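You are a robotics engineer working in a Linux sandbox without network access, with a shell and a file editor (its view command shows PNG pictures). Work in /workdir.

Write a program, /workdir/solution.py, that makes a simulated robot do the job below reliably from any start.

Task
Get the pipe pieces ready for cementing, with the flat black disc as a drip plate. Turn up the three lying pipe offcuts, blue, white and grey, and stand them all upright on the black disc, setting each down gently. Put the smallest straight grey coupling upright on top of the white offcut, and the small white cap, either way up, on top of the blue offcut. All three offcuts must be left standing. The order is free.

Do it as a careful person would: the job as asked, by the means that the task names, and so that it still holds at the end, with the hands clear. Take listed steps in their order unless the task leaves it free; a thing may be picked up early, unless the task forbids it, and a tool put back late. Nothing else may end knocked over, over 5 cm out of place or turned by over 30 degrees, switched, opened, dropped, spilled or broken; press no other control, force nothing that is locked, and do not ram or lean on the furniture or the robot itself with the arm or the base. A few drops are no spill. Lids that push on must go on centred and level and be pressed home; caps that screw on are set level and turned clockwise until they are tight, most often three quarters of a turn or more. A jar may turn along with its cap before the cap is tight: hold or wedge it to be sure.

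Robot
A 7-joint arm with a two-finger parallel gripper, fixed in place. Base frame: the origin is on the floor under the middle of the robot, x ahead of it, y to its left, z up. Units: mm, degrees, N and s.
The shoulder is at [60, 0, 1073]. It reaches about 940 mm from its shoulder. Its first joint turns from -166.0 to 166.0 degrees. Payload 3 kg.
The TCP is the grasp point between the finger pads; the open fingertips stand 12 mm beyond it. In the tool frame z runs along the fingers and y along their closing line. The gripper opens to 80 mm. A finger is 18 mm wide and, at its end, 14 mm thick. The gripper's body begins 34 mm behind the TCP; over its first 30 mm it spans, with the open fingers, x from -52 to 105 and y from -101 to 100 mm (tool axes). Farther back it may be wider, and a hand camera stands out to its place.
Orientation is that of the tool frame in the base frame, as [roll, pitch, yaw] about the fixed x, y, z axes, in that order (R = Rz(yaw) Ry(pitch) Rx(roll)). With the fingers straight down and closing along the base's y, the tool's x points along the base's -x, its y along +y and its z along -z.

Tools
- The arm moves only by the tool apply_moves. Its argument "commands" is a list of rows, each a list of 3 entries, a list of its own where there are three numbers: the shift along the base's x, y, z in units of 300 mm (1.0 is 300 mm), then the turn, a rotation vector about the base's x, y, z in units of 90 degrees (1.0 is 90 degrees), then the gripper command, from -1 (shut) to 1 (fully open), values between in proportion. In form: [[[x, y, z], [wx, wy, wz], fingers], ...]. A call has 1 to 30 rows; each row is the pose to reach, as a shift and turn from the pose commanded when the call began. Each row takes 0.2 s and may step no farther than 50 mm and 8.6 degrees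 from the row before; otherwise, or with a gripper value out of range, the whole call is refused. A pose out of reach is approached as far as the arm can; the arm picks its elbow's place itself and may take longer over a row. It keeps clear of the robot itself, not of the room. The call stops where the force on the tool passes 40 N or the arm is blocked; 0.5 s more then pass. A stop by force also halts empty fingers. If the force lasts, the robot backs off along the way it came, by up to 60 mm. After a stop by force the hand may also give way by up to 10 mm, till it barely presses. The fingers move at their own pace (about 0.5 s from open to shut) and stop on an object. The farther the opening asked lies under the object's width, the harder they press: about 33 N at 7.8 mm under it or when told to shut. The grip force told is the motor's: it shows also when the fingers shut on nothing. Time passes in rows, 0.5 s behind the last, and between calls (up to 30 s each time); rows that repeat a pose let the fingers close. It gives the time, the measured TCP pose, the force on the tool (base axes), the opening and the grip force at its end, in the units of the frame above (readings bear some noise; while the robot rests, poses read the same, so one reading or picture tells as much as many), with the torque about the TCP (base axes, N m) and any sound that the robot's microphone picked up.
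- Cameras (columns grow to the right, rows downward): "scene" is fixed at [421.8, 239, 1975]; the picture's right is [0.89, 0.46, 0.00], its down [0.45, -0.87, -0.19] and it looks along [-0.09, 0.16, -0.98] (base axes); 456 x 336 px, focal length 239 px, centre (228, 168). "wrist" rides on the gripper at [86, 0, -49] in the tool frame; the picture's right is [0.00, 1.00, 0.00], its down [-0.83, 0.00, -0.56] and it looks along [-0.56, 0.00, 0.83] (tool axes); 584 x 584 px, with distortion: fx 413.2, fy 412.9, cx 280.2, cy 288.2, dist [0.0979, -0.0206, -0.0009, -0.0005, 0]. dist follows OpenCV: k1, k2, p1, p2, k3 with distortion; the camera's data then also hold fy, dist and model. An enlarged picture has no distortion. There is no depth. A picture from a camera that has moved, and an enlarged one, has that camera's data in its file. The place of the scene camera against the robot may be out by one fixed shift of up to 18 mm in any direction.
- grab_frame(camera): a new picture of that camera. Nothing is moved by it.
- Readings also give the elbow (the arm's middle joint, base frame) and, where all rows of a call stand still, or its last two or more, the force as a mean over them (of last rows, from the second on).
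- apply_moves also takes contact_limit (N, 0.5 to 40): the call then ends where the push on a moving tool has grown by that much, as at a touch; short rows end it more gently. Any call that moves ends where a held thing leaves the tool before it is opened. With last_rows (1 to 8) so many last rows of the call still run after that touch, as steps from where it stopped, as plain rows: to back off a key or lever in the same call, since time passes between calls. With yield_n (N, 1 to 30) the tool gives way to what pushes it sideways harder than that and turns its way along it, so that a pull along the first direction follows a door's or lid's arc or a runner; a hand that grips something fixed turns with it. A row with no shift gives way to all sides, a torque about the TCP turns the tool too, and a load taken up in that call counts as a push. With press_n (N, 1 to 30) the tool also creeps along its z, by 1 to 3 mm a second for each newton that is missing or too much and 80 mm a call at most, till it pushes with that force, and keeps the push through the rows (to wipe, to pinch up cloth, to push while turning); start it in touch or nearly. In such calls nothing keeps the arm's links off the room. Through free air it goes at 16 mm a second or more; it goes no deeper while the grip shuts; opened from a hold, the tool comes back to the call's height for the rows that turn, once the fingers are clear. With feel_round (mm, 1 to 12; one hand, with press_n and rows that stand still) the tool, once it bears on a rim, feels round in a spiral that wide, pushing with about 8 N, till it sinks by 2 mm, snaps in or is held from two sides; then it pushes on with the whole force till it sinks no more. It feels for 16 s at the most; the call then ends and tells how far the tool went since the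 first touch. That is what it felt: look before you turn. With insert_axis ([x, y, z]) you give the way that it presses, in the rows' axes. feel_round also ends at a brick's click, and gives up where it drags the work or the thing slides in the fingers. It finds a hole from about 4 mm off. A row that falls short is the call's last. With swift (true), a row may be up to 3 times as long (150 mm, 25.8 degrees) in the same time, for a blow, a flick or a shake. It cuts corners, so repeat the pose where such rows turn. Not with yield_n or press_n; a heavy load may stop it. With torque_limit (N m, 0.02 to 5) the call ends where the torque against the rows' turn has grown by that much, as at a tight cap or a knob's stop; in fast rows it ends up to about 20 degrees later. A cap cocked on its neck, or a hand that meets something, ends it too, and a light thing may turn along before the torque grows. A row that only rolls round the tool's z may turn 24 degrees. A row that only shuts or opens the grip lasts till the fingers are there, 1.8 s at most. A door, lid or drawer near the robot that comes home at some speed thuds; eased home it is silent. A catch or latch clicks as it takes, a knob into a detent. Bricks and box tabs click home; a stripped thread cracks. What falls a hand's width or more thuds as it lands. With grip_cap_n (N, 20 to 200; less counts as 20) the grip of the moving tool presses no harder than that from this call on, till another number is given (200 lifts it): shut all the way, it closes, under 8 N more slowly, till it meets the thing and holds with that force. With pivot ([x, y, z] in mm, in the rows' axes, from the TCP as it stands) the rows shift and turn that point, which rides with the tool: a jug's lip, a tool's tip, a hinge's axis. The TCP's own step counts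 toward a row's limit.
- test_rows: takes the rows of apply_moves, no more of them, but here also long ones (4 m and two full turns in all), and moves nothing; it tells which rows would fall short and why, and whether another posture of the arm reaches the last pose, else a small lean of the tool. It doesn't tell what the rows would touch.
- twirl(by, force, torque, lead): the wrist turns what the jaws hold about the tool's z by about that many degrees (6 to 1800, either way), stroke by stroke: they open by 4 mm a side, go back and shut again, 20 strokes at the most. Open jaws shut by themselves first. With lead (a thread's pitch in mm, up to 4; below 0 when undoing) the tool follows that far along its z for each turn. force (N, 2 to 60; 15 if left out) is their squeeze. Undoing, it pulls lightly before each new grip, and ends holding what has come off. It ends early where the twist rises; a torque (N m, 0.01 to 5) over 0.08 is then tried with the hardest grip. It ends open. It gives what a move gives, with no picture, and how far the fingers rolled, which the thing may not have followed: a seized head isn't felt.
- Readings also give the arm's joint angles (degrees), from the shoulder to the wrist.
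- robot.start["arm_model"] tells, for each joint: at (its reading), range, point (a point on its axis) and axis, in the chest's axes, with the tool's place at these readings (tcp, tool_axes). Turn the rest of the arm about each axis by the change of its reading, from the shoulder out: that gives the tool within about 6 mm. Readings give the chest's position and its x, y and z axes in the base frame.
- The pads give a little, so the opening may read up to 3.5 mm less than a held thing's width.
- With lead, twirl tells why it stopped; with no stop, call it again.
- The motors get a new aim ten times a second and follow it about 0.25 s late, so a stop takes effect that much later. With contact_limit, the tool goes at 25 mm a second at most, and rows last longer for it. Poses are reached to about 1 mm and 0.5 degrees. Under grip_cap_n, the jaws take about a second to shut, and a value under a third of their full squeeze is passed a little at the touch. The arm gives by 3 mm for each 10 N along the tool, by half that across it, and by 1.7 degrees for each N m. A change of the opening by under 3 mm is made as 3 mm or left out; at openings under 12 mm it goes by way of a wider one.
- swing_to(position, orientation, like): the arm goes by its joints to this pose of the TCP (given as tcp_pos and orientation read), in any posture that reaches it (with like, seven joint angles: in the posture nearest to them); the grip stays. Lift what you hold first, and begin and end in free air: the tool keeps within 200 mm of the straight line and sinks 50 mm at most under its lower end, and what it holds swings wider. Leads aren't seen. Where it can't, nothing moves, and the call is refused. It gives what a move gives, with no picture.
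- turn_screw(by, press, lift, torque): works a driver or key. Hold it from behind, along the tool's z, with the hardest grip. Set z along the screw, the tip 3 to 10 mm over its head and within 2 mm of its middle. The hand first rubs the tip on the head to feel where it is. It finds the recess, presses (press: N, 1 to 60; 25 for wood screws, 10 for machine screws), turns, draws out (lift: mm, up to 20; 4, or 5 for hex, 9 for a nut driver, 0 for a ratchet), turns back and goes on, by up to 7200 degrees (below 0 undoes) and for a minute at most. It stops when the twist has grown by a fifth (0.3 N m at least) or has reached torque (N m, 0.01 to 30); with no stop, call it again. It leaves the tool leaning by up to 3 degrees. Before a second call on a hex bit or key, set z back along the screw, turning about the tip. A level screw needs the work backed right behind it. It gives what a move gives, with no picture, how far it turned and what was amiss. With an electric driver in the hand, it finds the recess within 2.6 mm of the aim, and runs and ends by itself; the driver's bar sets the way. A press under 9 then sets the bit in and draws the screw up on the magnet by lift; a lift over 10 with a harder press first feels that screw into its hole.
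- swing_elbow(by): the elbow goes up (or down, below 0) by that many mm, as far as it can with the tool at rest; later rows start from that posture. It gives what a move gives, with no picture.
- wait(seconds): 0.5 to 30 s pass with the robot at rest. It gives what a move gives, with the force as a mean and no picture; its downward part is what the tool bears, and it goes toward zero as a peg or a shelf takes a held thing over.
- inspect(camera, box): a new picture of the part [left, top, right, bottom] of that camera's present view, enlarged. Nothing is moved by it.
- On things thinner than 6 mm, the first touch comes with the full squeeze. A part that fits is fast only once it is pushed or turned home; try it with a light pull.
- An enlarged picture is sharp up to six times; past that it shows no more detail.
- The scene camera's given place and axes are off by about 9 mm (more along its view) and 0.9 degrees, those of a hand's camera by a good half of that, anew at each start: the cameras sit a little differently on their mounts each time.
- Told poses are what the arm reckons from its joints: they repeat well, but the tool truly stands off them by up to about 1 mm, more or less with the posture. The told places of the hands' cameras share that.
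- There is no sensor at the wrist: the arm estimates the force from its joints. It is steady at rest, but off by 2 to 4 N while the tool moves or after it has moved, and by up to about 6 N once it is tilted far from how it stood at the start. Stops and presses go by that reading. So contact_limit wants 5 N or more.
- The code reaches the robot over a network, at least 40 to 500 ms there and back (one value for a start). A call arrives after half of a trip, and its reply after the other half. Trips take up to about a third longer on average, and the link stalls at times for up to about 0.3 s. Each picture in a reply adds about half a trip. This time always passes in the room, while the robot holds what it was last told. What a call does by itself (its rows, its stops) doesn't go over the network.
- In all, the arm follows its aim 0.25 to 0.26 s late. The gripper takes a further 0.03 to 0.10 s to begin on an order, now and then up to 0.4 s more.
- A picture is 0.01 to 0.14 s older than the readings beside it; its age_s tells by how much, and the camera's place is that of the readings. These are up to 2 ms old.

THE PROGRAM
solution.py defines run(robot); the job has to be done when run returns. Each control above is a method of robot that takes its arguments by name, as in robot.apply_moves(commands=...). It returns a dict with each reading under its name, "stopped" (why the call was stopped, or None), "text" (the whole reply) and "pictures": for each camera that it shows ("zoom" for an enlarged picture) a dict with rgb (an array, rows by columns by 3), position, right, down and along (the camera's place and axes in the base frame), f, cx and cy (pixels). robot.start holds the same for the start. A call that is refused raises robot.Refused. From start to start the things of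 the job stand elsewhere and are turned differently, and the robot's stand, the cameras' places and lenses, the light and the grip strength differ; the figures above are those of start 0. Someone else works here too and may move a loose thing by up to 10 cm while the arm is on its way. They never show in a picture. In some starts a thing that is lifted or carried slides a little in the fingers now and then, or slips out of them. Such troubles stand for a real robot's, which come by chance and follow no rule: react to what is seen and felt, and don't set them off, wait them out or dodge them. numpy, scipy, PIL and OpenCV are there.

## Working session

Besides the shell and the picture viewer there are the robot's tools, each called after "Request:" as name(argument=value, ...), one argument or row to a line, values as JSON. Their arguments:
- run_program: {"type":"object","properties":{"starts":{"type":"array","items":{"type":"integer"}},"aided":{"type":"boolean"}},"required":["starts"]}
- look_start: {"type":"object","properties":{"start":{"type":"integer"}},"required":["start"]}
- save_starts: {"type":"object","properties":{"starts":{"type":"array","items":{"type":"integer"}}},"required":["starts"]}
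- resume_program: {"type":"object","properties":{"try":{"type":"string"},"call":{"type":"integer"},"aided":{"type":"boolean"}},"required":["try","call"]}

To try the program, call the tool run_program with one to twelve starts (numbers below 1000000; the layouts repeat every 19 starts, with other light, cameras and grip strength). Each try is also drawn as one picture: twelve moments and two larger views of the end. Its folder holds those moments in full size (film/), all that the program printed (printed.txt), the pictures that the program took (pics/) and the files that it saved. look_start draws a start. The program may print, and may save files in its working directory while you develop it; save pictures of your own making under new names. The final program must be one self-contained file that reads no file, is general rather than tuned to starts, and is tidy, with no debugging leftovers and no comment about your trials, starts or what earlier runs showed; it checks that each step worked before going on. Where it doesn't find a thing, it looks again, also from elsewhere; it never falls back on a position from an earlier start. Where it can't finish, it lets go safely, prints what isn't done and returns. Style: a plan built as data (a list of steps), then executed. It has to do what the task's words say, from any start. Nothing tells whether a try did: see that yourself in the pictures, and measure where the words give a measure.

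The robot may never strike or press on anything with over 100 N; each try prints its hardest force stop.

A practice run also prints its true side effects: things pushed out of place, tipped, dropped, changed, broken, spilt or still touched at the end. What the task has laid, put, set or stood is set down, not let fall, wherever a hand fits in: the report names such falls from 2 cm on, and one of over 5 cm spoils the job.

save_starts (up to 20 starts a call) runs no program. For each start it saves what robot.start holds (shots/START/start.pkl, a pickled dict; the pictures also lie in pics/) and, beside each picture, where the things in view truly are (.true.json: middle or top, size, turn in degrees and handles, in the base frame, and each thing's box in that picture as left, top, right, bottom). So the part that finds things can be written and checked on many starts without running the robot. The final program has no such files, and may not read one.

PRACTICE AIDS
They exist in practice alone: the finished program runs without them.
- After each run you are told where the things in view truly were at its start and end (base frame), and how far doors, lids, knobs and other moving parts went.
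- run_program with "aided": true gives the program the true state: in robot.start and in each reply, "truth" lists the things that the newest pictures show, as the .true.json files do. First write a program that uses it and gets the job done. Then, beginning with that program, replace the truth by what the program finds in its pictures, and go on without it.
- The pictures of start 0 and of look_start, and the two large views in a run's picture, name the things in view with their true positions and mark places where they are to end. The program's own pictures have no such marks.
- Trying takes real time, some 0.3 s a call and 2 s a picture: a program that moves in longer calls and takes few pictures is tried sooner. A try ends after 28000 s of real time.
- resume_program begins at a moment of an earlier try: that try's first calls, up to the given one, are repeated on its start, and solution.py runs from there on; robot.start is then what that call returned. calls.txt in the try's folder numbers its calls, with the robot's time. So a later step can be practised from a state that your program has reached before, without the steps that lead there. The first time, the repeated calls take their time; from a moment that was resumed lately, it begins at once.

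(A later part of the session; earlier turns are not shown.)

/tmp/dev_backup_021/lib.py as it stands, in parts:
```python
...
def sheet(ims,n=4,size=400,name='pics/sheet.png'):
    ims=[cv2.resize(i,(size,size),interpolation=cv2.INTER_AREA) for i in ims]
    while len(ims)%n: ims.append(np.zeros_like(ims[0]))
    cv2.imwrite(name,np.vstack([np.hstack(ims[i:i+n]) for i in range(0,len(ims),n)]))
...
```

```bash
cd /workdir; cat dev/p3_*.py dev/p4_*.py | head -520; ls dev/p*_*.py; cat dev/see.py
```

```text
# --------------------------------------------------------------------------- pictures

def sample(image, pixels):
    """Interpolated image values at an array of pixel places."""
    count = pixels[..., 0].size
    maps = np.resize(pixels.astype(np.float32), (count // 1024 + 1, 1024, 2))
    values = cv2.remap(image, maps, None, cv2.INTER_LINEAR, borderMode=cv2.BORDER_REPLICATE)
    return values.reshape(-1, *image.shape[2:])[:count].reshape(pixels.shape[:-1] + image.shape[2:])


def smooth(image, sigma):
    return cv2.GaussianBlur(image, (0, 0), sigma)


class Picture:
    """A picture with its camera; `hand` is the tool's (origin, axes, opening) if it rides on it."""

    def __init__(self, data, hand=None):
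        self.data, self.hand = data, hand
        self.told_origin = np.array(data["position"]) if hand is None else hand[0] + hand[1] @ CAMERA_PLACE
        told = np.c_[data["right"], data["down"], data["along"]]
        self.told_axes = Rotation.from_matrix(told).as_matrix()
        self.size = np.array(data["rgb"].shape[1::-1])
        self.slope_cache = {}
        self.correct(np.zeros(6))

    def correct(self, mount):
        """Apply the camera's mounting error: a shift and a turn in its own axes."""
        self.origin = self.told_origin + self.told_axes @ mount[:3]
        self.axes = self.told_axes @ Rotation.from_rotvec(mount[3:], degrees=True).as_matrix()

    def project(self, points):
        local = (points - self.origin) @ self.axes
        depth = np.maximum(local[..., 2], 1.0)
        a, b = np.clip(local[..., 0] / depth, -1.6, 1.6), np.clip(local[..., 1] / depth, -1.6, 1.6)
        k1, k2, p1, p2 = self.data.get("dist", np.zeros(5))[:4]
        r2 = a * a + b * b
        grow = 1 + (k1 + k2 * r2) * r2 + 2 * (p1 * b + p2 * a)
        return np.stack([self.data["cx"] - 0.5 + self.data["f"] * (a * grow + p2 * r2),
                         self.data["cy"] - 0.5 + self.data.get("fy", self.data["f"]) * (b * grow + p1 * r2)], -1)

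    def cover(self, mask, points):
        points = points[(points - self.origin) @ self.axes[:, 2] > 5]
        if len(points) > 2:
            cv2.fillConvexPoly(mask, cv2.convexHull(self.project(points).round().astype(np.int32)), 0)

    @cached_property
    def open_view(self):
        """1 where the room shows, 0 at the border and behind the fingers."""
        mask = np.zeros(self.size[::-1], np.float32)
        mask[3:-3, 3:-3] = 1
        if self.hand is not None:
            origin, axes, opening = self.hand
            finger = FINGER[:, :3] * 1.1 + (0, opening / 2 + 1, 0)
            for side in (1, -1):
                self.cover(mask, origin + finger * (1, side, 1) @ axes.T)
        return mask

    def view_past(self, tubes):
        """The open view without what these tubes hide."""
        mask = self.open_view.copy()
        for tube in tubes:
            self.cover(mask, tube.skin(1.0))
        return mask

    def shows(self, pixels):
        return sample(self.open_view, pixels) > 0.99

    @cached_property
    def tones(self):
        """Log brightness and warmth (red over blue), whose steps do not depend on the exposure."""
        r, g, b = np.log(self.data["rgb"].astype(np.float32) + 12).transpose(2, 0, 1)
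        return np.dstack([(r + g + b) / 3, 3 * smooth(r - b, 1.0)])

    def slopes(self, blur):
        """Change of brightness and warmth per pixel, rightward and downward."""
        if blur not in self.slope_cache:
            down, right = np.gradient(smooth(self.tones, blur), axis=(0, 1))
            self.slope_cache[blur] = np.dstack([right, down]) * (2.5 * blur)
        return self.slope_cache[blur]


def find_bench(pictures, near=None):
    """The bench by its two long edges: the floor before it is warmer, the wall behind it lighter."""
    if near is None:
        yaws, fronts, reach, top = np.arange(-120, 120, 1.5), np.arange(200, 620, 8.0), 18, BENCH_HEIGHT
    else:
        yaws, fronts, reach, top = near.yaw + np.arange(-3, 3.1, 0.2), near.front + np.arange(-40, 41, 2.0), 4, near.top
    edges = ((0.0, 1, -0.54), (BENCH_DEPTH, 0, 0.7))      # depth, tone and its step toward the wall
    votes = np.zeros((len(yaws), len(fronts)))
    for (i, yaw), picture, (depth, tone, step) in itertools.product(enumerate(yaws), pictures, edges):
        line = Bench(yaw, depth, top).point(fronts[:, None], np.arange(-700, 700, 12.0))
        before, behind = (picture.project(line + way * heading(yaw)) for way in (-reach, reach))
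        change = (sample(picture.tones, behind) - sample(picture.tones, before))[..., tone] / step
        votes[i] += (np.clip(change, 0, 1) ** 2 * picture.shows(before) * picture.shows(behind)).sum(1)
    i, j = np.unravel_index(votes.argmax(), votes.shape)
    return Bench(yaws[i], fronts[j], top)


# --------------------------------------------------------------------------- fitting models to edges

NEAR_END, FAR_END = slice(-30), slice(-30, -20)          # among the pieces of an outline


@dataclass(frozen=True)
class Fit:
    """How well edges bear a tube out (0 to 1), overall and at its weaker end, and its share in view."""
    tube: Tube
    support: float
    ends: float
    share: float

    def shows(self, share):
        """Whether so much of the outline is in view; of a wide ring, less will do."""
        return self.share * max(1.0, self.tube.kind.radius / 36) > share

    @property
    def good(self):
        """Enough for a thing that was expected here."""
        return self.support > 0.42 and self.shows(0.35) and (self.tube.upright or self.ends > 0.33)

    @property
    def clear(self):
        """Enough for a thing that might be anywhere."""
        return self.good and self.support > 0.53 and self.shows(0.6)


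def outline(kind, centres, axes, eye):
    """Pieces of the edges that tubes show to the eye: their middles, and the way along each."""
    radius, half = 0.988 * kind.radius, kind.length / 2
    along = ((eye - centres) * axes).sum(-1, keepdims=True)
    axes, along = axes * np.where(along < 0, -1, 1), np.abs(along)
    across = eye - centres - along * axes + 1e-3
    limb = np.arccos(np.minimum(radius / np.linalg.norm(across, axis=-1, keepdims=True), 1))
    count = 24 if kind.radius < 50 else 72
    circle, spread = np.linspace(-np.pi, np.pi, count, endpoint=False), np.linspace(-0.9, 0.9, 10)
    open_end, step = along > half, 2 * np.pi / count
    parts = [  # height, radius, angle from the eye's side, length round the tube and length along it
        (half, radius, circle, radius * step * (open_end | (np.abs(circle) < limb)), 0.0),
        (half, 0.988 * kind.bore, circle, kind.bore * step * open_end, 0.0),
        (-half, radius, limb * spread, radius * limb / 5, 0.0),
        (half * spread, radius, limb, 0.0, half / 5 * (limb > 0)),
        (half * spread, radius, -limb, 0.0, half / 5 * (limb > 0)),
    ]
    parts = [np.broadcast_arrays(*part, limb)[:5] for part in parts]
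    height, out, angle, round_it, along_it = np.concatenate(parts, axis=-1)[..., None]
    axes, front = axes[:, None], unit(across)[:, None]
    side, cos, sin = np.cross(axes, front), np.cos(angle), np.sin(angle)
    return (centres[:, None] + height * axes + out * (cos * front + sin * side),
            round_it * (cos * side - sin * front) + along_it * axes)


def edge_support(picture, points, ways, blur, view):
    """For each piece: how clear an edge runs along it, its weight, and whether it is in view."""
    pixels = picture.project(points)
    run = picture.project(points + 0.1 * ways) - pixels
    length = np.linalg.norm(run, axis=-1)
    right, down = (run / (length[..., None] + 1e-9)).transpose(2, 0, 1)[..., None]
    slopes = sample(picture.slopes(blur), pixels)
    crossing = np.linalg.norm(slopes[..., :2] * down - slopes[..., 2:] * right, axis=-1)
    running = np.linalg.norm(slopes[..., :2] * right + slopes[..., 2:] * down, axis=-1)
    return crossing / (crossing + 2 * running + 0.12), np.sqrt(length), sample(view, pixels)


def evidence(support, weight, seen, counted=1.0):
    """Mean support of the counted pieces; a hidden one gets as much as a chance edge would."""
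    weight = weight * counted
    return (weight * (seen * support + (1 - seen) * 0.25)).sum(1) / (weight.sum(1) + 1e-9)


def best_fit(judge, count):
    """The `count` numbers in -1..1 that judge(tries, blur) rates highest, bred from the best of many."""
    random = np.random.default_rng(0)
    tries = random.uniform(-1, 1, (150 * count ** 2, count))
    tries[::4] *= 0.25
    for blur in (3.0, 3.0, 2.0, 2.0, 1.4, 1.4, 1.0, 1.0, 1.0):
        best = tries[np.argsort(-judge(tries, blur))[:24]]
        a, b, c = best[random.integers(24, size=(3, 60 * count))]
        tries = np.clip(np.vstack([best, a + random.uniform(0.2, 1.0, (len(a), 1)) * (b - c)]), -1, 1)
    return best[:1]


def fit_tube(picture, guess, moves, view, doubt=0.0):
    """Fit a tube to the edges. Each move is a largest (shift, turn), and costs `doubt` in full."""
    moves = np.array([np.r_[shift, turn] for shift, turn in moves])

    def moved(amounts):
        change = amounts @ moves
        return guess.centre + change[:, :3], Rotation.from_rotvec(change[:, 3:], degrees=True).apply(guess.axis)

    def pieces(amounts, blur):
        return edge_support(picture, *outline(guess.kind, *moved(amounts), picture.origin), blur, view)

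    counted = pieces(np.zeros((1, len(moves))), 1.0)[2]
    best = best_fit(lambda tries, blur: evidence(*pieces(tries, blur), counted) - doubt * np.abs(tries).sum(1),
                    len(moves))
    (centre,), (axis,) = moved(best)
    (support,), (weight,), (seen,) = pieces(best, 1.0)
    share = weight * seen / (weight.sum() + 1e-9)
    ends = [support[end] @ share[end] / share[end].sum() for end in (NEAR_END, FAR_END) if share[end].sum() > 0.05]
    return Fit(replace(guess, centre=centre, axis=axis), support @ share / max(share.sum(), 1e-3),
               min(ends, default=0.0), share.sum())


def refit(picture, tube, reach, view):
    """Fit a tube that rests within `reach` of where it was."""
    moves = [(reach * heading(0.0), STILL), (reach * heading(90.0), STILL)]
    return fit_tube(picture, tube, moves + [(STILL, 8 * UP)] * (not tube.upright), view)


def has_its_colour(picture, tube, view, bench_warmth):
    """Whether the face that the tube turns to the camera has the colour of its kind."""
    if tube.kind == DISC:
        return True
    toward = unit(picture.origin - tube.top)
    if tube.upright and toward[2] > 0.5:
        points = tube.top + (tube.kind.radius + tube.kind.bore) / 2 * heading(np.arange(0.0, 360, 15))
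    else:
        points = np.linspace(tube.foot, tube.top, 12)[1:-1] + 0.9 * tube.kind.radius * toward
    pixels = picture.project(points)
    pixels = pixels[sample(view, pixels) > 0.5]
    if len(pixels) < 3:
        return False
    brightness, warmth = np.median(sample(picture.tones, pixels), axis=0) - (4.8, bench_warmth - 0.3)
    paleness = brightness + 1.5 * warmth
    return {"blue": warmth < -1.2, "white": paleness > -0.15,
            "grey": -1.2 < warmth < 0.17 and paleness < 0.2}[tube.kind.colour]


def fit_load(picture, held):
    """Fit the held thing; that it has slid or swung round the pads is believed only on clear signs."""
    origin, axes, _ = picture.hand
    tube, closing, view = held.in_base(origin, axes), axes[:, 1], picture.open_view
    stride = min(12.0, 0.22 * tube.kind.length)

    def fit_near(shift, slide, aside, turn, doubt):
        swing = (np.radians(turn) * np.cross(closing, tube.centre + shift - origin), turn * closing)
        moves = [(way, STILL) for way in (slide * tube.axis, aside * np.cross(closing, tube.axis), 2 * closing)]
        return fit_tube(picture, replace(tube, centre=tube.centre + shift), moves + [swing], view, doubt)

    def merit(fit):
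        (support,), (weight,), (seen,) = edge_support(
            picture, *outline(tube.kind, fit.tube.centre[None], fit.tube.axis[None], picture.origin), 1.0, view)
        swing = np.degrees(np.linalg.norm(np.cross(fit.tube.axis, tube.axis)))
        return (seen * weight) @ (support - 0.3) - (0 if fit is firm else 5 + swing / 6)

    firm = fit_near(STILL, 2, 2, 1, 0.02)
    loose = [fit_near(1.5 * stride * way, stride, 6, 20, 0.01) for way in (STILL, tube.axis, -tube.axis)]
    loose += [fit_near(1.7 * stride * way, stride / 2, 5, 6, 0.01) for way in (axes[:, 2], -UP)]
    fit = max([firm] + loose, key=merit)
    return replace(fit, tube=fit.tube.in_tool(origin, axes))


def print_side(picture, tube, view):
    """1 if a coupling's bright print shows on the half that its axis points to, -1 if on the other, else 0."""
    normals, heights = tube.normals(2)[:, None], np.arange(-18.0, 18.1, 0.5)
    wall = tube.centre + tube.kind.radius * normals + heights[:, None] * tube.axis
    pixels = picture.project(wall)
    brightness = sample(smooth(picture.tones[..., 0], 0.8), pixels)
    marks = cv2.morphologyEx(brightness, cv2.MORPH_TOPHAT, np.ones((1, 17), np.uint8))     # glare runs lengthwise
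    in_view = sample(view, pixels) * ((unit(picture.origin - wall) * normals).sum(-1) > 0.4)
    sides = np.sign(heights) * (np.abs(np.abs(heights) - PRINT_HEIGHT) <= 3)
    amount = (np.clip(marks / 0.15 - 0.6, 0, 1) * in_view * sides).sum()
    return int(np.sign(amount)) if abs(amount) > 45 else 0


def solve_mount(sightings, height):
    """From (picture, middle in camera axes) pairs: the camera's mounting error, the middle, and the misfit."""
    def errors(x):
        rows = [x[:3] / 8, x[3:6] / 0.5, (x[8:] - height) / 2]
        for picture, seen in sightings:
            picture.correct(x[:6])
            ray, off = unit(seen), (x[6:] - picture.origin) @ picture.axes - seen
            rows += [np.cross(ray, off) / 0.3, [ray @ off / (0.006 * seen[2])]]
        return np.concatenate(rows)

    picture, seen = sightings[0]
    fit = least_squares(errors, np.r_[np.zeros(6), picture.origin + picture.axes @ seen])
    return fit.x[:6], fit.x[6:], np.abs(errors(fit.x)).max()


# --------------------------------------------------------------------------- searching the bench

def edge_map(views, area, step):
    """Edges seen on a level grid, as complex numbers whose angle is twice the edge's direction."""
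    total, count = 0.0, 0.0
    for picture, view in views:
        pixels = picture.project(area)
        down, across = np.gradient(smooth(sample(picture.tones, pixels), 1.0), axis=(0, 1))
        way, seen = across - 1j * down, sample(view, pixels)
        total = total + seen * (way ** 2).sum(-1) / ((np.abs(way) ** 2).sum(-1) + 0.002 * step)
        count = count + seen
    return total / np.maximum(count, 1)


def circle_line(radius):
    points = radius * np.exp(2j * np.pi * np.arange(0, 1, 0.1 / radius))
    return points, 1j * points / radius


def polygon_line(corners):
    points = np.concatenate([np.linspace(a, b, int(abs(b - a)), endpoint=False)
                             for a, b in zip(corners, np.roll(corners, -1))])
    ways = np.roll(points, -1) - points
    return points, ways / np.abs(ways)


def box_line(half):
    return polygon_line(np.array([1, -1, -1, 1]) * half[0] + 1j * np.array([1, 1, -1, -1]) * half[1])


def match_lines(views, room, height, lines, turns, step, count):
    """The `count` best (place, direction) matches of level lines at this height over the ground."""
    bench = room.bench
    area = bench.point(np.arange(-20.0, BENCH_DEPTH, step)[:, None], np.arange(-850.0, 850, step))
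    coarse = area[::8, ::8] + height * UP
    seen = np.flatnonzero(np.any([picture.shows(picture.project(coarse)) for picture, _ in views], axis=(0, 1)))
    if len(seen) < 2:
        return []
    area = area[:, 8 * seen[0]:8 * seen[-1]]
    area[..., 2] = room.ground(area) + height
    edges = edge_map(views, area, step)
    points, ways = map(np.concatenate, zip(*lines))
    size, scores = int(np.abs(points).max() / step) + 2, []
    for turn in np.exp(1j * np.radians(turns)):
        cells = np.round(size * (1 + 1j) - points * turn / step)
        kernel = np.zeros((2 * size + 1, 2 * size + 1), np.complex64)
        np.add.at(kernel, (cells.real.astype(int), cells.imag.astype(int)), np.conj(ways * turn) ** 2 / len(ways))
        scores.append(fftconvolve(edges, kernel, mode="same").real)
    best = np.max(scores, axis=0)
    peaks = np.argwhere((best == maximum_filter(best, int(24 / step))) & (best > 0.15))
    peaks = peaks[np.argsort(-best[tuple(peaks.T)])[:count]]
    return [(area[i, j], bench.yaw + turns[np.argmax([score[i, j] for score in scores])]) for i, j in peaks]


def search(picture, kind, room, view):
    """Fits of the thing wherever the picture hints at it, standing or lying."""
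    views, guesses = [(picture, view)], []
    rings = [circle_line(kind.radius), circle_line(kind.bore)]
    for top, _ in match_lines(views, room, kind.length, rings, [0.0], 1.2, 3):
        guesses.append(Tube(kind, top - UP * kind.length / 2, UP))
    if kind != DISC:
        box = [box_line((kind.length / 2, kind.radius))]
        for centre, turn in match_lines(views, room, FLAT * kind.radius, box, np.arange(0.0, 180, 6), 2.5, 3):
            guesses.append(Tube(kind, centre, heading(turn)))
    return [refit(picture, guess, 5 if guess.upright else 10, view) for guess in guesses]


def candidates(pictures, kinds, room, hiding=()):
    """Fits of these things in the right colours and clear of the `hiding` tubes, the best first."""
    fits = []
    for picture in pictures:
        view = picture.view_past(hiding)
        fits += [fit for kind in kinds for fit in search(picture, kind, room, view)
                 if fit.good and room.on_bench(fit.tube.centre)
                 and not any(fit.tube.overlaps(tube) for tube in hiding)
                 and has_its_colour(picture, fit.tube, view, room.warmth)]
    return sorted(fits, key=lambda fit: -fit.support)


def assign(fits):
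    """One tube of each kind, no two in one place."""
    found = {}
    for fit in fits:
        if fit.clear and not any(fit.tube.overlaps(tube) for tube in found.values()):
            found.setdefault(fit.tube.kind, fit.tube)
    return found


def find_elbows(pictures, room):
    """The arms of the elbows that lie in the tray."""
    arms = []
    for kind in ELBOW_ARMS:
        side, far = kind.radius, kind.length - kind.radius
        shape = polygon_line(np.array([far - side * 1j, far + side * 1j, side + side * 1j, side + far * 1j,
                                       -side + far * 1j, -side, -0.7 * (side + side * 1j), -side * 1j]))
        known = arms + [tube for tube in room.tubes.values() if tube.upright]
        views = [(picture, picture.view_past(known)) for picture in pictures
                 if picture.shows(picture.project(room.tray.centre[None]))[0]]
        matches = match_lines(views, room, FLAT * side, [shape], np.arange(0.0, 360, 6), 2.5, 6) if views else []
        for bend, turn in [match for match in matches if room.tray.beyond(match[0], TRAY_INSIDE) < -side][:1]:
            arms += [Tube(kind, bend + (far - side) / 2 * way, way) for way in heading(turn + np.array([0.0, 90.0]))]
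    return arms


def find_tray(pictures, room):
    """The tray by the two edges of its rim, or None."""
    lines = [box_line(TRAY_INSIDE), box_line(TRAY_OUTSIDE)]
    views = [(picture, picture.open_view) for picture in pictures]
    points, ways = (np.concatenate(part)[::12] for part in zip(*lines))
    for centre, yaw in match_lines(views, Room(room.bench), TRAY_RIM, lines, np.arange(0.0, 180, 2.5), 3.0, 1):
        def judge(tries, blur):
            ahead, left = (heading(yaw + 3 * tries[:, 2] + turn)[:, None] for turn in (0, 90))
            places, runs = (part.real[:, None] * ahead + part.imag[:, None] * left for part in (points, ways))
            places = places + (centre + tries * (8, 8, 0))[:, None]
            return sum(evidence(*edge_support(picture, places, runs, 1.5 * blur, view)) for picture, view in views)

        best = best_fit(judge, 3)
        return Tray(centre + best[0] * (8, 8, 0) - TRAY_RIM * UP, yaw + 3 * best[0, 2])


dev/p1_base.py
dev/p2_plan.py
dev/p3_picture.py
dev/p4_vision.py
dev/p5_hand.py
dev/p6_scout.py
dev/p7_job.py
# see.py RUN:idx[,idx] ... [-z]  : pictures with the fitted outlines (zoomed on the last fit with -z)
exec(open('/workdir/dev/lib.py').read())
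zoom='-z' in sys.argv; plain='-p' in sys.argv; ims=[]
for a in sys.argv[1:]:
    if a[0]=='-': continue
    run,idx=a.split(':'); L=load('runs/'+run)
    for i in map(int,idx.split(',')):
        l=L[i]; p=l['pic']; p.correct(l['mount']); T=[Tube(KINDS_BY_NAME[n],c,x) for n,c,x in l['sights']]
        im=draw(p,[] if plain else T,2 if zoom else 1)
        if zoom and T:
            u,v=np.clip(p.project(T[0].centre)*2,0,1168).astype(int); im=np.pad(im,((250,250),(250,250),(0,0)))[v:v+500,u:u+500].copy()
        im=cv2.resize(im,(400,400),interpolation=cv2.INTER_AREA); cv2.putText(im,f"{run[-7:]} {i} {l['tag'][-24:]}",(5,18),0,0.55,(0,255,255),1); ims.append(im)
sheet(ims,4,400)
```

```bash
cd /workdir; ls runs/039_start503/pics/*.png | sed 's/.*\///' | tr '\n' ' '; cat runs/039_start503/pics/258_wrist.json 2>/dev/null || cat runs/039_start503/pics/259_wrist.json
```

```text
000_scene.png 000_wrist.png 005_wrist.png 009_wrist.png 014_wrist.png 019_wrist.png 023_wrist.png 028_wrist.png 034_wrist.png 040_wrist.png 049_wrist.png 054_wrist.png 065_wrist.png 072_wrist.png 077_wrist.png 085_wrist.png 092_wrist.png 099_wrist.png 102_wrist.png 110_wrist.png 118_wrist.png 126_wrist.png 133_wrist.png 142_wrist.png 146_wrist.png 156_wrist.png 163_wrist.png 171_wrist.png 174_wrist.png 181_wrist.png 186_wrist.png 191_wrist.png 196_wrist.png 203_wrist.png 210_wrist.png 214_wrist.png 221_wrist.png 231_wrist.png 237_wrist.png 244_wrist.png 251_wrist.png 254_wrist.png 259_wrist.png 265_wrist.png 274_wrist.png 281_wrist.png 290_wrist.png 295_wrist.png 305_wrist.png 311_wrist.png 321_wrist.png 330_wrist.png 334_wrist.png 339_wrist.png 343_wrist.png 347_wrist.png 351_wrist.png 355_wrist.png 360_wrist.png 364_wrist.png 369_wrist.png 373_wrist.png 378_wrist.png 383_wrist.png 388_wrist.png 392_wrist.png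 397_wrist.png 401_wrist.png 405_wrist.png 409_wrist.png 413_wrist.png 423_wrist.png 433_wrist.png 443_wrist.png 447_wrist.png 451_wrist.png 455_wrist.png 460_wrist.png 464_wrist.png 468_wrist.png 472_wrist.png 476_wrist.png 481_wrist.png 493_wrist.png 497_wrist.png 503_wrist.png 508_wrist.png 513_wrist.png 517_wrist.png 521_wrist.png 525_wrist.png 530_wrist.png 539_wrist.png 547_wrist.png 558_wrist.png 565_wrist.png 573_wrist.png 577_wrist.png 587_wrist.png 596_wrist.png 600_wrist.png 604_wrist.png 615_wrist.png 622_wrist.png 630_wrist.png 633_wrist.png 638_wrist.png 643_wrist.png 653_wrist.png 661_wrist.png 665_wrist.png {"position": [687.1, 163.1, 1081.6], "right": [-0.2503, 0.9681, 0.0031], "down": [0.716, 0.1829, 0.6738], "along": [0.6517, 0.1708, -0.739], "f": 413.2, "cx": 280.2, "cy": 288.2, "fy": 412.9, "dist": [0.0979, -0.0206, -0.0009, -0.0005, 0], "model": "radial", "age_s": 0.031}
```

```bash
cd /workdir; cat > /tmp/sh.py <<'E'
import sys,cv2,numpy as np
d=sys.argv[1]; ims=[]
for i in sys.argv[2:]:
    im=cv2.imread(f'{d}/pics/{int(i):03d}_wrist.png'); im=cv2.resize(im,(320,320),interpolation=cv2.INTER_AREA); cv2.putText(im,i,(5,20),0,0.7,(0,255,255),2); ims.append(im)
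while len(ims)%5: ims.append(np.zeros_like(ims[0]))
cv2.imwrite('/workdir/pics/sheet.png',np.vstack([np.hstack(ims[i:i+5]) for i in range(0,len(ims),5)]))
E
python /tmp/sh.py runs/039_start503 265 274 281 290 295 305 311 321 330 334 339 343 413 423 433; cat dev/lib.py; sed -n 1,140p dev/p1_base.py
```

```text
import pickle,glob,time,sys
for f in sorted(glob.glob('/workdir/dev/p[1-4]_*.py')): exec(open(f).read())
KINDS_BY_NAME={k.name:k for k in (GREY,WHITE,BLUE,CAP,COUPLING,MIDDLE_COUPLING,LARGE_COUPLING,DISC)}
def true_tube(kind,t):
    c=np.array(t['centre'],float)
    if t['tilt']<45 or t['tilt']>135: return Tube(kind,c,UP)
    return Tube(kind,c,heading(np.array(t['yaw']+90.0)))
def load(run):
    L=pickle.load(open(run+'/log.pkl','rb'))
    for l in L:
        ax=Rotation.from_euler('xyz',l['last']['orientation'],degrees=True).as_matrix()
        l['pic']=Picture(l['data'],(np.array(l['last']['tcp_pos']),ax,l['last']['grip_width']))
    return L
def draw(pic,tubes,scale=1):
    im=cv2.resize(pic.data['rgb'][...,::-1].copy(),None,fx=scale,fy=scale,interpolation=cv2.INTER_CUBIC)
    for t in tubes:
        p,w=outline(t.kind,t.centre[None],t.axis[None],pic.origin)
        for a,b in zip(p[0],w[0]):
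            if np.linalg.norm(b)>0:
                u,v=((pic.project(np.array([a-.25*b,a+.25*b]))+.5)*scale-.5)
                cv2.line(im,tuple((u*16).astype(int)),tuple((v*16).astype(int)),(0,255,0),1,cv2.LINE_AA,4)
    return im
def sheet(ims,n=4,size=400,name='pics/sheet.png'):
    ims=[cv2.resize(i,(size,size),interpolation=cv2.INTER_AREA) for i in ims]
    while len(ims)%n: ims.append(np.zeros_like(ims[0]))
    cv2.imwrite(name,np.vstack([np.hstack(ims[i:i+n]) for i in range(0,len(ims),n)]))
np.set_printoptions(precision=2,suppress=True,linewidth=170)
Z=np.zeros(3)
def calibrated(run):
    L=load(run); S=[]
    for l in L:
        if l['tag']!='calib': continue
        p=l['pic']; t=true_tube(CAP,l['truth'][CAP.name])
        f=fit_tube(p,t,[(16*a,Z) for a in np.eye(3)],p.open_view).tube
        S.append((p,(f.centre-p.origin)@p.axes))
    m,c,e=solve_mount(S,868.)
    for l in L: l['pic'].correct(m)
    return L
def truths(l): return {k:true_tube(k,l['truth'][n]) for n,k in KINDS_BY_NAME.items() if n in l['truth']}
"""Stand three pipe offcuts on the black disc, then put a coupling and a cap on two of them.

Units are mm and degrees in the robot's base frame. A hand pose is (x, y, z, azimuth, tilt, roll).
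At tilt 0 the fingers point down; a positive tilt swings them toward the azimuth, which brings the
hand camera underneath. The roll is the slope of the fingers' closing line, and mostly 0.
"""
import itertools
from collections import Counter
from contextlib import contextmanager, suppress
from dataclasses import dataclass, replace
from functools import cached_property, partial

import cv2
import numpy as np
from scipy.ndimage import maximum_filter
from scipy.optimize import least_squares
from scipy.signal import fftconvolve
from scipy.spatial.transform import Rotation


# --------------------------------------------------------------------------- the things and the plan

@dataclass(frozen=True)
class Kind:
    """A sort of tube: outer and inner radius, length, colour, and whether print marks its upper end."""
    name: str
    radius: float
    bore: float
    length: float
    colour: str
    marked: bool = False

    @property
    def short(self):
        return self.length < 3 * self.radius


GREY = Kind("grey offcut", 16.0, 13.5, 80.0, "grey")
WHITE = Kind("white offcut", 16.0, 13.5, 100.0, "white")
BLUE = Kind("blue offcut", 16.0, 13.5, 130.0, "blue")
CAP = Kind("white cap", 17.0, 13.0, 16.0, "white")
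COUPLING = Kind("smallest coupling", 14.0, 10.0, 39.0, "grey", marked=True)
MIDDLE_COUPLING = Kind("middle coupling", 16.5, 12.5, 46.0, "grey")
LARGE_COUPLING = Kind("large coupling", 20.0, 16.0, 56.0, "grey")
DISC = Kind("black disc", 80.0, 75.5, 7.0, "white")      # known by its bright rim
KINDS = (DISC, BLUE, WHITE, GREY, CAP, LARGE_COUPLING, MIDDLE_COUPLING, COUPLING)
ELBOW_ARMS = (Kind("large elbow", 20.0, 16.0, 68.0, "grey"), Kind("middle elbow", 16.5, 12.5, 56.0, "grey"),
              Kind("small elbow", 14.0, 10.0, 48.0, "grey"))
PRINT_HEIGHT = 10.0                                      # of the coupling's size mark, over its middle
TOP_DOWN = (CAP, COUPLING, BLUE, WHITE, GREY, DISC)      # the job's things, the uppermost first


@dataclass(frozen=True)
class Step:
    """Stand `thing` upright on `base`; `spot` is (away from the robot, leftward) from its middle."""
    thing: Kind
    base: Kind
    spot: tuple = (0.0, 0.0)


# Far before near and short before tall, so that the hand never reaches across what stands.
PLAN = [
    Step(GREY, DISC, (30.0, 0.0)),
    Step(WHITE, DISC, (-24.0, 40.0)),
    Step(BLUE, DISC, (-24.0, -40.0)),
    Step(COUPLING, WHITE),
    Step(CAP, BLUE),
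]

BENCH_HEIGHT, BENCH_DEPTH = 860.0, 550.0
SHELF_FRONT, LOW_SHELF, HIGH_SHELF = 420.0, 305.0, 333.0    # from the bench's front edge and top
TRAY_INSIDE, TRAY_OUTSIDE = np.array([146.0, 196.0]), np.array([158.0, 208.0])
TRAY_FLOOR, TRAY_RIM = 4.0, 110.0
CAMERA_PLACE = np.array([86.0, 0.0, -49.0])              # in the tool frame
CAMERA_LOOK = np.array([-0.563, 0.0, 0.826])
FULL_OPENING = 80.0
FLAT = 0.95                                              # a lying tube's middle over its radius
UP, STILL = np.array([0.0, 0.0, 1.0]), np.zeros(3)


class Trouble(Exception):
    """A part of a step did not work; the step can be tried anew."""
    weight = 1


class Missing(Trouble):
    """A thing does not show anywhere on the bench."""
    weight = 4


class Knock(Trouble):
    """Something was met or has fallen, so things near the hand may have been disturbed."""


class Unreachable(Trouble):
    """No clear way was found, and nothing has been moved."""


# --------------------------------------------------------------------------- geometry

def unit(v):
    return v / np.maximum(np.linalg.norm(v, axis=-1, keepdims=True), 1e-9)


def heading(angle):
    a = np.radians(angle)
    return np.stack([np.cos(a), np.sin(a), np.zeros_like(a)], -1)


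def bearing(v):
    return np.degrees(np.arctan2(v[..., 1], v[..., 0]))


def nearest_turn(angle, to, period=360.0):
    return angle + period * np.round((to - angle) / period)


def apart(a, b):
    """Level distance between two points."""
    return float(np.hypot(a[0] - b[0], a[1] - b[1]))


def posed(place, azimuth, tilt, roll=0.0):
    return np.stack(np.broadcast_arrays(*np.transpose(place), azimuth, tilt, roll), -1)


def tool_axes(poses):
    """Rotation matrices of hand poses."""
    ahead, tilt, roll = heading(poses[..., 3]), np.radians(poses[..., 4:5]), np.radians(poses[..., 5:6])
    up = np.cos(roll) * UP - np.sin(roll) * np.cross(UP, ahead)
    x = -np.cos(tilt) * ahead - np.sin(tilt) * up
    z = np.sin(tilt) * ahead - np.cos(tilt) * up
    return np.stack([x, np.cross(z, x), z], -1)


def shifted(pose, by):
    return pose + np.concatenate([by, np.zeros_like(by)], -1)


def outside_corner(a, b):
```

View /workdir/pics/sheet.png

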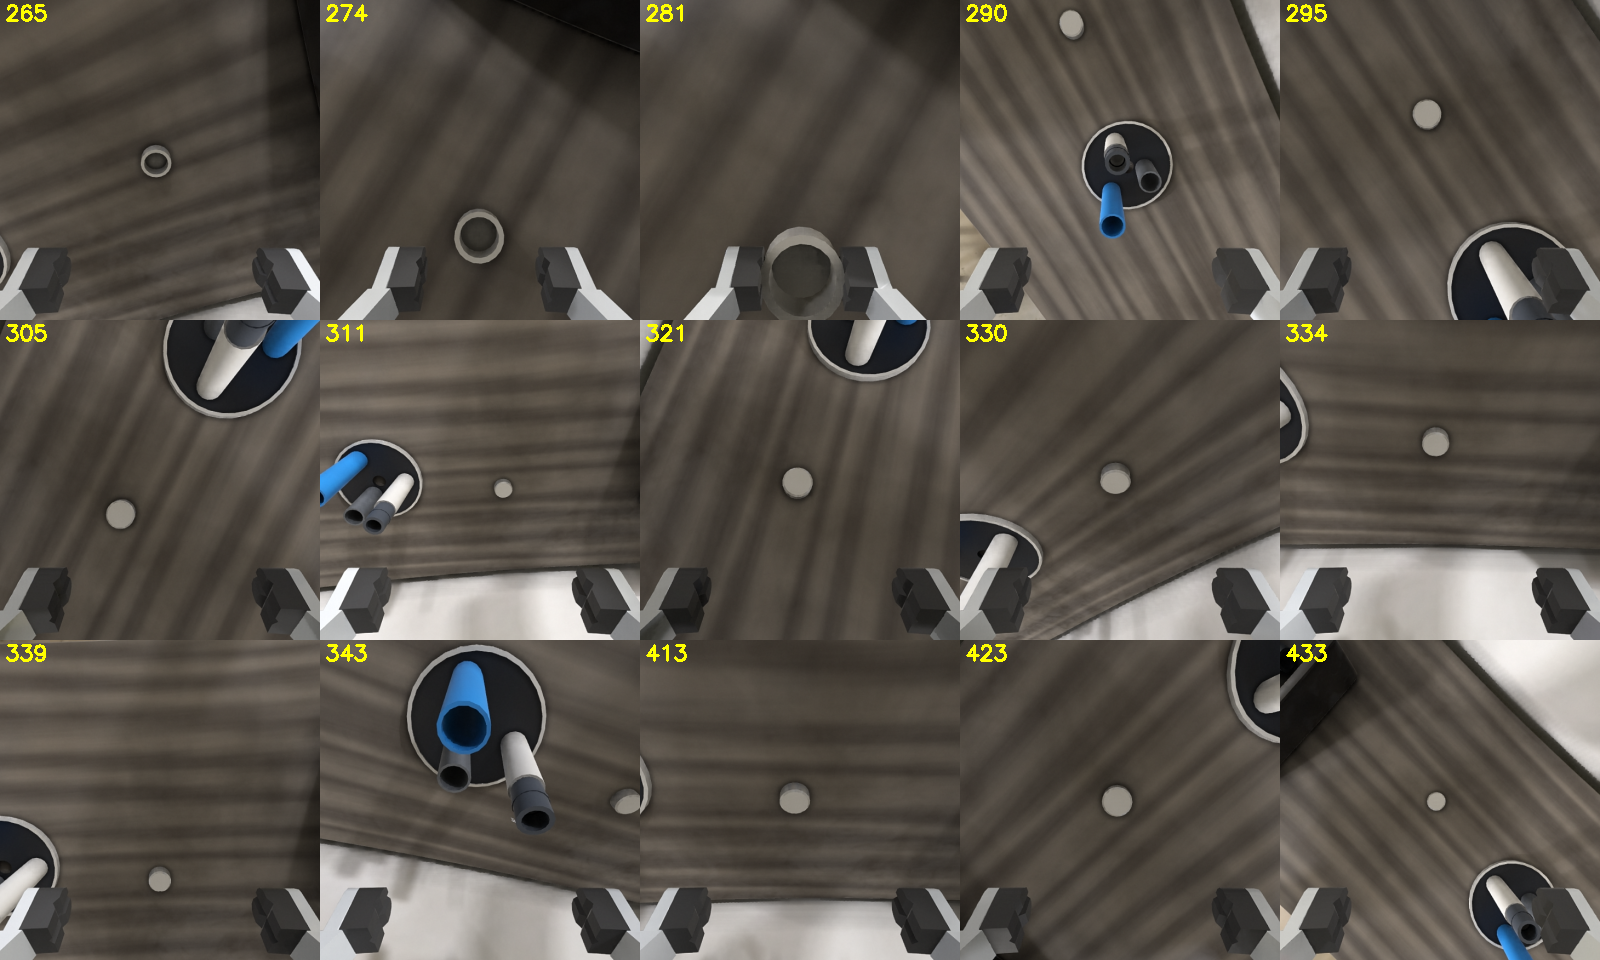

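```bash
cd /workdir; mkdir -p dev/old3; cp dev/p[1-7]_*.py dev/old3/; cp solution.py dev/old3/solution_039.py; sed -n 140,330p dev/p1_base.py
```

```text
def outside_corner(a, b):
    """Signed distance from a corner, given the signed distances from its two faces."""
    return np.hypot(np.maximum(a, 0), np.maximum(b, 0)) + np.minimum(np.maximum(a, b), 0)


@dataclass(frozen=True)
class Tube:
    """A thing's middle and axis, in the base frame or, while it is held, in the tool frame.

    `way` is 1 if the axis points to the end that belongs on top, -1 if it points away from it, and
    0 if that is not known or makes no odds.
    """
    kind: Kind
    centre: np.ndarray
    axis: np.ndarray
    way: int = 0

    @property
    def upright(self):
        return abs(self.axis[2]) > 0.9

    @property
    def unread(self):
        """Whether it has a right way up that is not known."""
        return self.kind.marked and self.way == 0

    @property
    def top(self):
        return self.centre + self.axis * self.kind.length / 2

    @property
    def foot(self):
        return self.centre - self.axis * self.kind.length / 2

    def in_tool(self, origin, axes):
        return replace(self, centre=(self.centre - origin) @ axes, axis=self.axis @ axes)

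    def in_base(self, origin, axes):
        return replace(self, centre=origin + axes @ self.centre, axis=axes @ self.axis)

    def normals(self, step):
        """Directions across the axis, `step` degrees apart."""
        side = unit(np.cross(self.axis, np.eye(3)[np.abs(self.axis).argmin()]))
        return heading(np.arange(0.0, 360, step))[:, :2] @ [side, np.cross(side, self.axis)]

    def skin(self, margin=0.0):
        """Points all over the outer wall."""
        spine = np.linspace(self.foot, self.top, int(self.kind.length / 15) + 2)
        return (spine[:, None] + (self.kind.radius + margin) * self.normals(30)).reshape(-1, 3)

    def overlaps(self, other):
        return DISC not in (self.kind, other.kind) and self.distance(other.skin(-6.0)).min() < 0

    def distance(self, points):
        offset = points - self.centre
        along = offset @ self.axis
        across = np.sqrt(np.maximum((offset ** 2).sum(-1) - along ** 2, 0))
        return outside_corner(across - self.kind.radius, np.abs(along) - self.kind.length / 2)


def standing(kind, foot):
    return Tube(kind, foot + UP * kind.length / 2, UP)


@dataclass(frozen=True)
class Bench:
    """`yaw` points from the front edge to the wall; the edge is `front` from the robot's origin.

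    The shelf over the bench is the low one from `low_from` leftward, behind the tray.
    """
    yaw: float
    front: float
    top: float = BENCH_HEIGHT
    doubt: float = 0.0
    low_from: float = -np.inf

    def point(self, depth, along, height=0.0):
        depth, along = np.broadcast_arrays(depth, along)
        return ((self.front + depth)[..., None] * heading(self.yaw)
                + along[..., None] * heading(self.yaw + 90) + (self.top + height) * UP)

    def depth(self, points):
        return points @ heading(self.yaw) - self.front

    def along(self, points):
        return points @ heading(self.yaw + 90)

    def distance(self, points):
        """Distance from the wall and the shelf over the bench."""
        depth, height = self.depth(points) + self.doubt, points[..., 2] - self.top
        underside = np.clip(LOW_SHELF + (self.low_from - self.along(points)) / 3, LOW_SHELF, HIGH_SHELF)
        return np.minimum(BENCH_DEPTH - depth, outside_corner(SHELF_FRONT - depth, underside - height))


@dataclass(frozen=True)
class Tray:
    """`centre` lies on the bench top; `yaw` runs along the short sides."""
    centre: np.ndarray
    yaw: float
    doubt: float = 0.0

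    def beyond(self, points, half):
        offset = points - self.centre
        return outside_corner(np.abs(offset @ heading(self.yaw)) - half[0],
                              np.abs(offset @ heading(self.yaw + 90)) - half[1])

    def holds(self, points):
        return self.beyond(points, TRAY_INSIDE) < 0

    def walls_between(self, a, b):
        """Points on each wall that has these two places on different sides."""
        for side in range(4):
            out, along = heading(self.yaw + 90 * side), heading(self.yaw + 90 * side + 90)
            inner, outer, half = TRAY_INSIDE[side % 2], TRAY_OUTSIDE[side % 2], TRAY_OUTSIDE[1 - side % 2]
            if ((a - self.centre) @ out > inner) != ((b - self.centre) @ out > inner):
                grid = itertools.product((inner, outer), np.linspace(-half, half, 15), np.linspace(0, TRAY_RIM, 4))
                yield self.centre + np.array(list(grid)) @ [out, along, UP]

    def distance(self, points):
        height, inside = points[..., 2] - self.centre[2], self.beyond(points, TRAY_INSIDE)
        walls = outside_corner(np.maximum(-inside, self.beyond(points, TRAY_OUTSIDE)), height - TRAY_RIM)
        return np.minimum(walls, outside_corner(inside, height - TRAY_FLOOR)) - self.doubt


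class Room:
    """What has been seen so far."""

    def __init__(self, bench):
        self.bench = bench
        self.tray = None
        self.tubes = {}
        self.doubtful = set()           # things that may not be where `tubes` has them
        self.elbows = []                # as two tubes each
        self.span = (0.0, 0.0)          # the stretch along the bench on which things were seen
        self.warmth = 0.0               # the bench top's colour in this light

    def ground(self, points):
        """Height of the surface that a thing at these places would rest on."""
        z = np.full(points.shape[:-1], self.bench.top)
        if self.tray is not None:
            z = z + TRAY_FLOOR * self.tray.holds(points)
        if DISC in self.tubes:
            off = np.linalg.norm((points - self.tubes[DISC].centre)[..., :2], axis=-1)
            z = z + DISC.length * (off < DISC.radius)
        return z

    def on_bench(self, point):
        """Whether a place is over the bench, which ends just to the left of the tray."""
        return (0 < self.bench.depth(point) < BENCH_DEPTH - 8
                and self.bench.along(point - self.tray.centre) < TRAY_OUTSIDE[1] + 25)

    def distances(self, points):
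        """The points' distances from the bench top, then from each other solid thing."""
        solids = [solid for solid in (self.bench, self.tray, *self.tubes.values(), *self.elbows) if solid is not None]
        return np.array([points[..., 2] - self.bench.top] + [solid.distance(points) for solid in solids])

    def crowding(self, centre):
        """The share of the space round this place that is taken up or walled off; more under the shelf."""
        around = centre + np.arange(25, 130, 15)[:, None, None] * (heading(np.arange(0.0, 360, 6)) + 0.3 * UP)
        barred = (self.tray.holds(around) != self.tray.holds(centre)) | (self.distances(around).min(0) < 5)
        return barred.mean() + max(self.bench.depth(centre) - SHELF_FRONT + 150, 0) / 1000

    def stands_on(self, kind, base):
        if kind not in self.tubes or base not in self.tubes:
            return False
        upper, lower = self.tubes[kind], self.tubes[base]
        leeway = base.bore - kind.radius if base == DISC else 6.0
        return (upper.upright and lower.upright and abs(upper.foot[2] - lower.top[2]) < 4
                and apart(upper.foot, lower.top) < leeway)

    def borne_by(self, base):
        return [kind for kind in TOP_DOWN if self.stands_on(kind, base)]

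    def landed(self, tube):
        """Where a thing that has left the fingers most likely is."""
        ground = np.r_[tube.centre[:2], self.ground(tube.centre)]
        tops = [other.top for kind, other in self.tubes.items()
                if kind != DISC and other.upright and apart(other.top, tube.foot) < 10]
        for foot in tops + [ground]:
            if tube.upright and abs(tube.foot[2] - foot[2]) < 30:
                return replace(standing(tube.kind, foot), way=tube.way)
        return Tube(tube.kind, ground + FLAT * tube.kind.radius * UP, heading(bearing(tube.axis)))

    @contextmanager
    def without(self, *kinds):
        """The room as it will be once these things are lifted."""
        kept = self.tubes
        self.tubes = {kind: tube for kind, tube in kept.items() if kind not in kinds}
        try:
            yield
        finally:
```

```bash
cd /workdir; cat dev/spy.py; cat dev/t_loads.py; cat dev/mk_loads.py; ls runs/*/log.pkl | wc -l; ls dev
```

```text
# ---- development hook: logs only, the job never sees the truth
import pickle, time, traceback
_NAMES={(32,100):WHITE,(32,80):GREY,(32,130):BLUE,(34,16):CAP,(28,39):COUPLING,(33,46):MIDDLE_COUPLING,(40,56):LARGE_COUPLING,(150,6):DISC}
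LIMIT=1800
CALLS=open('moves.txt','w',buffering=1)
def say(*a): print(*a,file=CALLS)
def pk(t): return (t.kind.name,t.centre,t.axis)
class Spy:
    def __init__(s,robot): s.r=robot; s.start=robot.start; s.Refused=robot.Refused; s.truth={}; s.note(robot.start); s.log=[]; s.tag=[]; s.t=0
    def note(s,r):
        for t in r.get('truth',[]):
            k='size' in t and _NAMES.get((int(t['size'][0]),int(t['size'][2])))
            if k:
                o=s.truth.get(k.name); h=getattr(s,'__dict__').get('job') and s.job.hand.held
                if o and np.linalg.norm(np.array(o['centre'])-t['centre'])>4 and not (h and h.kind==k): say('  TRUTH moved',k.name,o['centre'],'->',t['centre'],t['tilt'])
                s.truth[k.name]=t
            if t['name']=='parts tray':
                o=s.truth.get('tray')
                if o and np.linalg.norm(np.array(o['centre'])-t['centre'])>4: say('  TRUTH moved tray',o['centre'],'->',t['centre'])
                s.truth['tray']=t
    def __getattr__(s,n):
        def f(**k):
            if s.t>LIMIT: raise RuntimeError('practice time limit')
            r=getattr(s.r,n)(**k)
            if n=='test_rows':
                if 'would fall short' in r: say('   TEST',r['text'][:300].replace('\n',' '))
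                return r
            s.note(r)
            if n=='grab_frame':
                j=s.job; say(f'  PIC {len(s.log)}','/'.join(s.tag))
                s.log.append(dict(data=r['pictures']['wrist'],last=s.last,truth=dict(s.truth),held=j.hand.held and pk(j.hand.held),tag='/'.join(s.tag),mount=j.hand.mount,
                                  room=dict(tubes=[pk(t) for t in j.room.tubes.values()],doubtful=[k.name for k in j.room.doubtful],bench=j.room.bench.__dict__,tray=j.room.tray and j.room.tray.__dict__,warmth=j.room.warmth),sights=[]))
            else:
                s.last={a:r[a] for a in ('tcp_pos','orientation','grip_width','joint angles')}; s.t=r['time_s']
                if n!='wait': say('    ',r['time_s'],len(k['commands']) if 'commands' in k else n,r['tcp_pos'],r['orientation'],r['force'],r['grip_width'],np.round(r['joint angles']).astype(int).tolist(),r['stopped'] or '',[(a,r[a]) for a in r if a not in ('stopped','text','time_s','tcp_pos','orientation','force','ft_torque','grip_width','grip_force','joint angles','elbow',"joints allow a turn about the tool's z of",'chest position','chest axes','truth','pictures','mean force')] or '')
            return r
        return f
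def _tagged(name):
    inner=getattr(Job,name)
    def f(s,*a,**k):
        spy=s.hand.robot; label=name+''.join(' '+x.name for x in a if isinstance(x,Kind))+''.join(' '+x.thing.name for x in a if isinstance(x,Step))
        spy.tag.append(label); say('>',spy.t,'/'.join(spy.tag))
        try:
            r=inner(s,*a,**k)
            if name in ('choose_grip','choose_askew_grip'): say('  GRIP',r and (r[0],r[1][0].round()))
            if name in ('read_way_up','find') and a[0]==COUPLING: say('  WAY',s.room.tubes[COUPLING].way,s.room.tubes[COUPLING].axis.round(2),{x:spy.truth.get(COUPLING.name,{}).get(x) for x in ('tilt','yaw')})
            if name=='choose_blocker': say('  BLOCKER',r and r.name)
            if name=='choose_rake': say('  RAKE',r[0][0].round(),r[1].round(),r[2:])
            if name=='calibrate': say('  MOUNT',s.hand.mount.round(2))
            if name=='survey': say('  ROOM',s.room.bench,s.room.tray,{k.name:t.centre.round(1).tolist() for k,t in s.room.tubes.items()},len(s.room.elbows),s.room.span,s.room.warmth)
            return r
        except Trouble as e:
            say('  TROUBLE',e); raise
        finally: spy.tag.pop()
    setattr(Job,name,f)
for _n in ('survey','calibrate','find','choose_grip','choose_blocker','let_go','read_way_up','rake','choose_rake','pick','set_down','put_aside','recover'): _tagged(_n)
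_refit,_fit_load,_solve,_sight,_colour=refit,fit_load,solve_mount,Job.sight,has_its_colour
LAST={}
def refit(*a): LAST['fit']=_refit(*a); LAST['col']=None; return LAST['fit']
def has_its_colour(*a): LAST['col']=bool(_colour(*a)); return LAST['col']
def _err(tube):
    t=SPY.truth.get(tube.kind.name)
    return '' if t is None else f"err {(tube.centre-t['centre']).round(1)} tilt {np.degrees(np.arccos(np.clip(tube.axis[2],-1,1))):.0f}/{t['tilt']}"
def sight(s,picture,tube,reach,strict=False):
    r=_sight(s,picture,tube,reach,strict); f=LAST['fit']; SPY.log[-1]['sights'].append(pk(f.tube))
    say(f"  SIGHT {tube.kind.name} {'strict' if strict else 'loose'} {'YES' if r else 'no' if r is False else 'unseen'} s={f.support:.2f} e={f.ends:.2f} sh={f.share:.2f} col={LAST['col']} shift={(f.tube.centre-tube.centre).round(1)}",_err(f.tube)); return r
Job.sight=sight
def fit_load(picture,held):
    f=_fit_load(picture,held); b=f.tube.in_base(*picture.hand[:2]); SPY.log[-1]['sights'].append(pk(b))
    say(f"  LOAD {held.kind.name} s={f.support:.2f} change={(f.tube.centre-held.centre).round(1)} {np.degrees(np.arccos(min(1,f.tube.axis@held.axis))):.1f}",_err(b)); return f
_marks=print_side
def print_side(*a):
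    r=_marks(*a); say('  MARKS',r); return r
def solve_mount(*a):
    r=_solve(*a); say('  SOLVE',r[0].round(2),r[1].round(1),round(r[2],2)); return r
_run=run
def run(robot):
    global SPY
    SPY=spy=Spy(robot); init=Job.__init__
    def keep(s,*a): spy.job=s; s.hand=Hand(spy); init(s,*a)
    Job.__init__=keep
    try: _run(spy)
    finally:
        say('END',spy.t); print('robot time',spy.t,'pictures',len(spy.log)); pickle.dump(spy.log,open('log.pkl','wb'))
"""python dev/t_loads.py part parts [variant.py]: replay logged carries through fit_load"""
import os; os.environ['OMP_NUM_THREADS']=os.environ['OPENBLAS_NUM_THREADS']='1'
exec(open('/workdir/dev/lib.py').read()); cv2.setNumThreads(1)
part,parts=map(int,sys.argv[1:3]); NOTE=['']; TRUE=[0]; CUR=[0]
for f in sys.argv[3:]: exec(open(f).read())
C=pickle.load(open('/tmp/loads.pkl','rb'))[part::parts]; t0=time.process_time(); E=[]
for c in C:
    k=KINDS_BY_NAME[c['kind']]; held=Tube(k,*c['prior'])
    for s in c['pics']:
        p=Picture(s['data'],s['hand']); p.correct(s['mount']); t=s['truth']
        before=np.linalg.norm(held.in_base(*s['hand'][:2]).centre-t['centre'])
        if before>45: continue
        TRUE[0]=np.array(t['centre']); CUR[0]=s['name']; f=fit_load(p,held)
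        if f.support>0.4: held=replace(f.tube,centre=np.clip(f.tube.centre,(-99,-2,-99),(99,2,99)))
        b=held.in_base(*s['hand'][:2]); e=np.linalg.norm(b.centre-t['centre']); dt=np.degrees(np.arccos(min(1,abs(b.axis[2]))))-min(t['tilt'],180-t['tilt'])
        E.append((e,before,abs(dt)))
        if e>4 or abs(dt)>4.5 or before>6: print(s['name'],k.name[:8],f'lean {np.degrees(np.arctan2(-held.axis[0],-held.axis[2])):.0f} before {before:.1f} after {e:.1f} dt {dt:.0f} s={f.support:.2f}',NOTE[0],'BAD' if e>4 or abs(dt)>4.5 else '')
E=np.array(E); print('n',len(E),'median',np.median(E[:,0]).round(2),'>3',(E[:,0]>3).sum(),'>4',(E[:,0]>4).sum(),'>8',(E[:,0]>8).sum(),'dt>3',(E[:,2]>3).sum(),'cpu',round(time.process_time()-t0))
exec(open('/workdir/dev/lib.py').read())
C=[]
for run in sorted(glob.glob('/workdir/runs/0[1-9]*_start*')):
    n=int(run.split('/')[-1][:3])
    if n<19: continue
    try: L=pickle.load(open(run+'/log.pkl','rb'))
    except Exception: continue
    chain=None
    for i,l in enumerate(L):
        if not l.get('held'):
            chain=None; continue
        if not l['tag'].split('/')[-1].startswith('set_down') or l['held'][0] not in l['truth']: continue
        if chain is None or chain['kind']!=l['held'][0]:
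            chain=dict(kind=l['held'][0],prior=l['held'][1:],pics=[]); C.append(chain)
        ax=Rotation.from_euler('xyz',l['last']['orientation'],degrees=True).as_matrix()
        chain['pics'].append(dict(name=f'{run[-12:-9]}:{run[-3:]}:{i}',data=l['data'],hand=(np.array(l['last']['tcp_pos']),ax,l['last']['grip_width']),mount=l['mount'],truth=l['truth'][l['held'][0]]))
pickle.dump(C,open('/tmp/loads.pkl','wb')); print(len(C),sum(len(c['pics']) for c in C))
72
aided.py
crops.py
ed.py
fake.py
fdraw.py
force.py
force2.py
force3.py
fsum.py
lib.py
m1.py
mk.sh
mk_loads.py
old
old2
old3
p1_base.py
p2_plan.py
p3_picture.py
p4_vision.py
p5_hand.py
p6_scout.py
p7_job.py
reach.sh
rep.py
res.py
see.py
sheet.py
sheet2.py
spy.py
t_back.py
t_bench.py
t_cal.py
t_col.py
t_cover.py
t_dim.py
t_drift.py
t_drops.py
t_elbow.py
t_false.py
t_ik.py
t_j5.py
t_j5b.py
t_label.py
t_load.py
t_load2.py
t_loads.py
t_marks.py
t_moved.py
t_moves.py
t_ov.py
t_reach.py
t_search.py
t_slide.py
t_slide_set.py
t_survey.py
t_track.py
t_tray.py
t_views.py
tops.py
```

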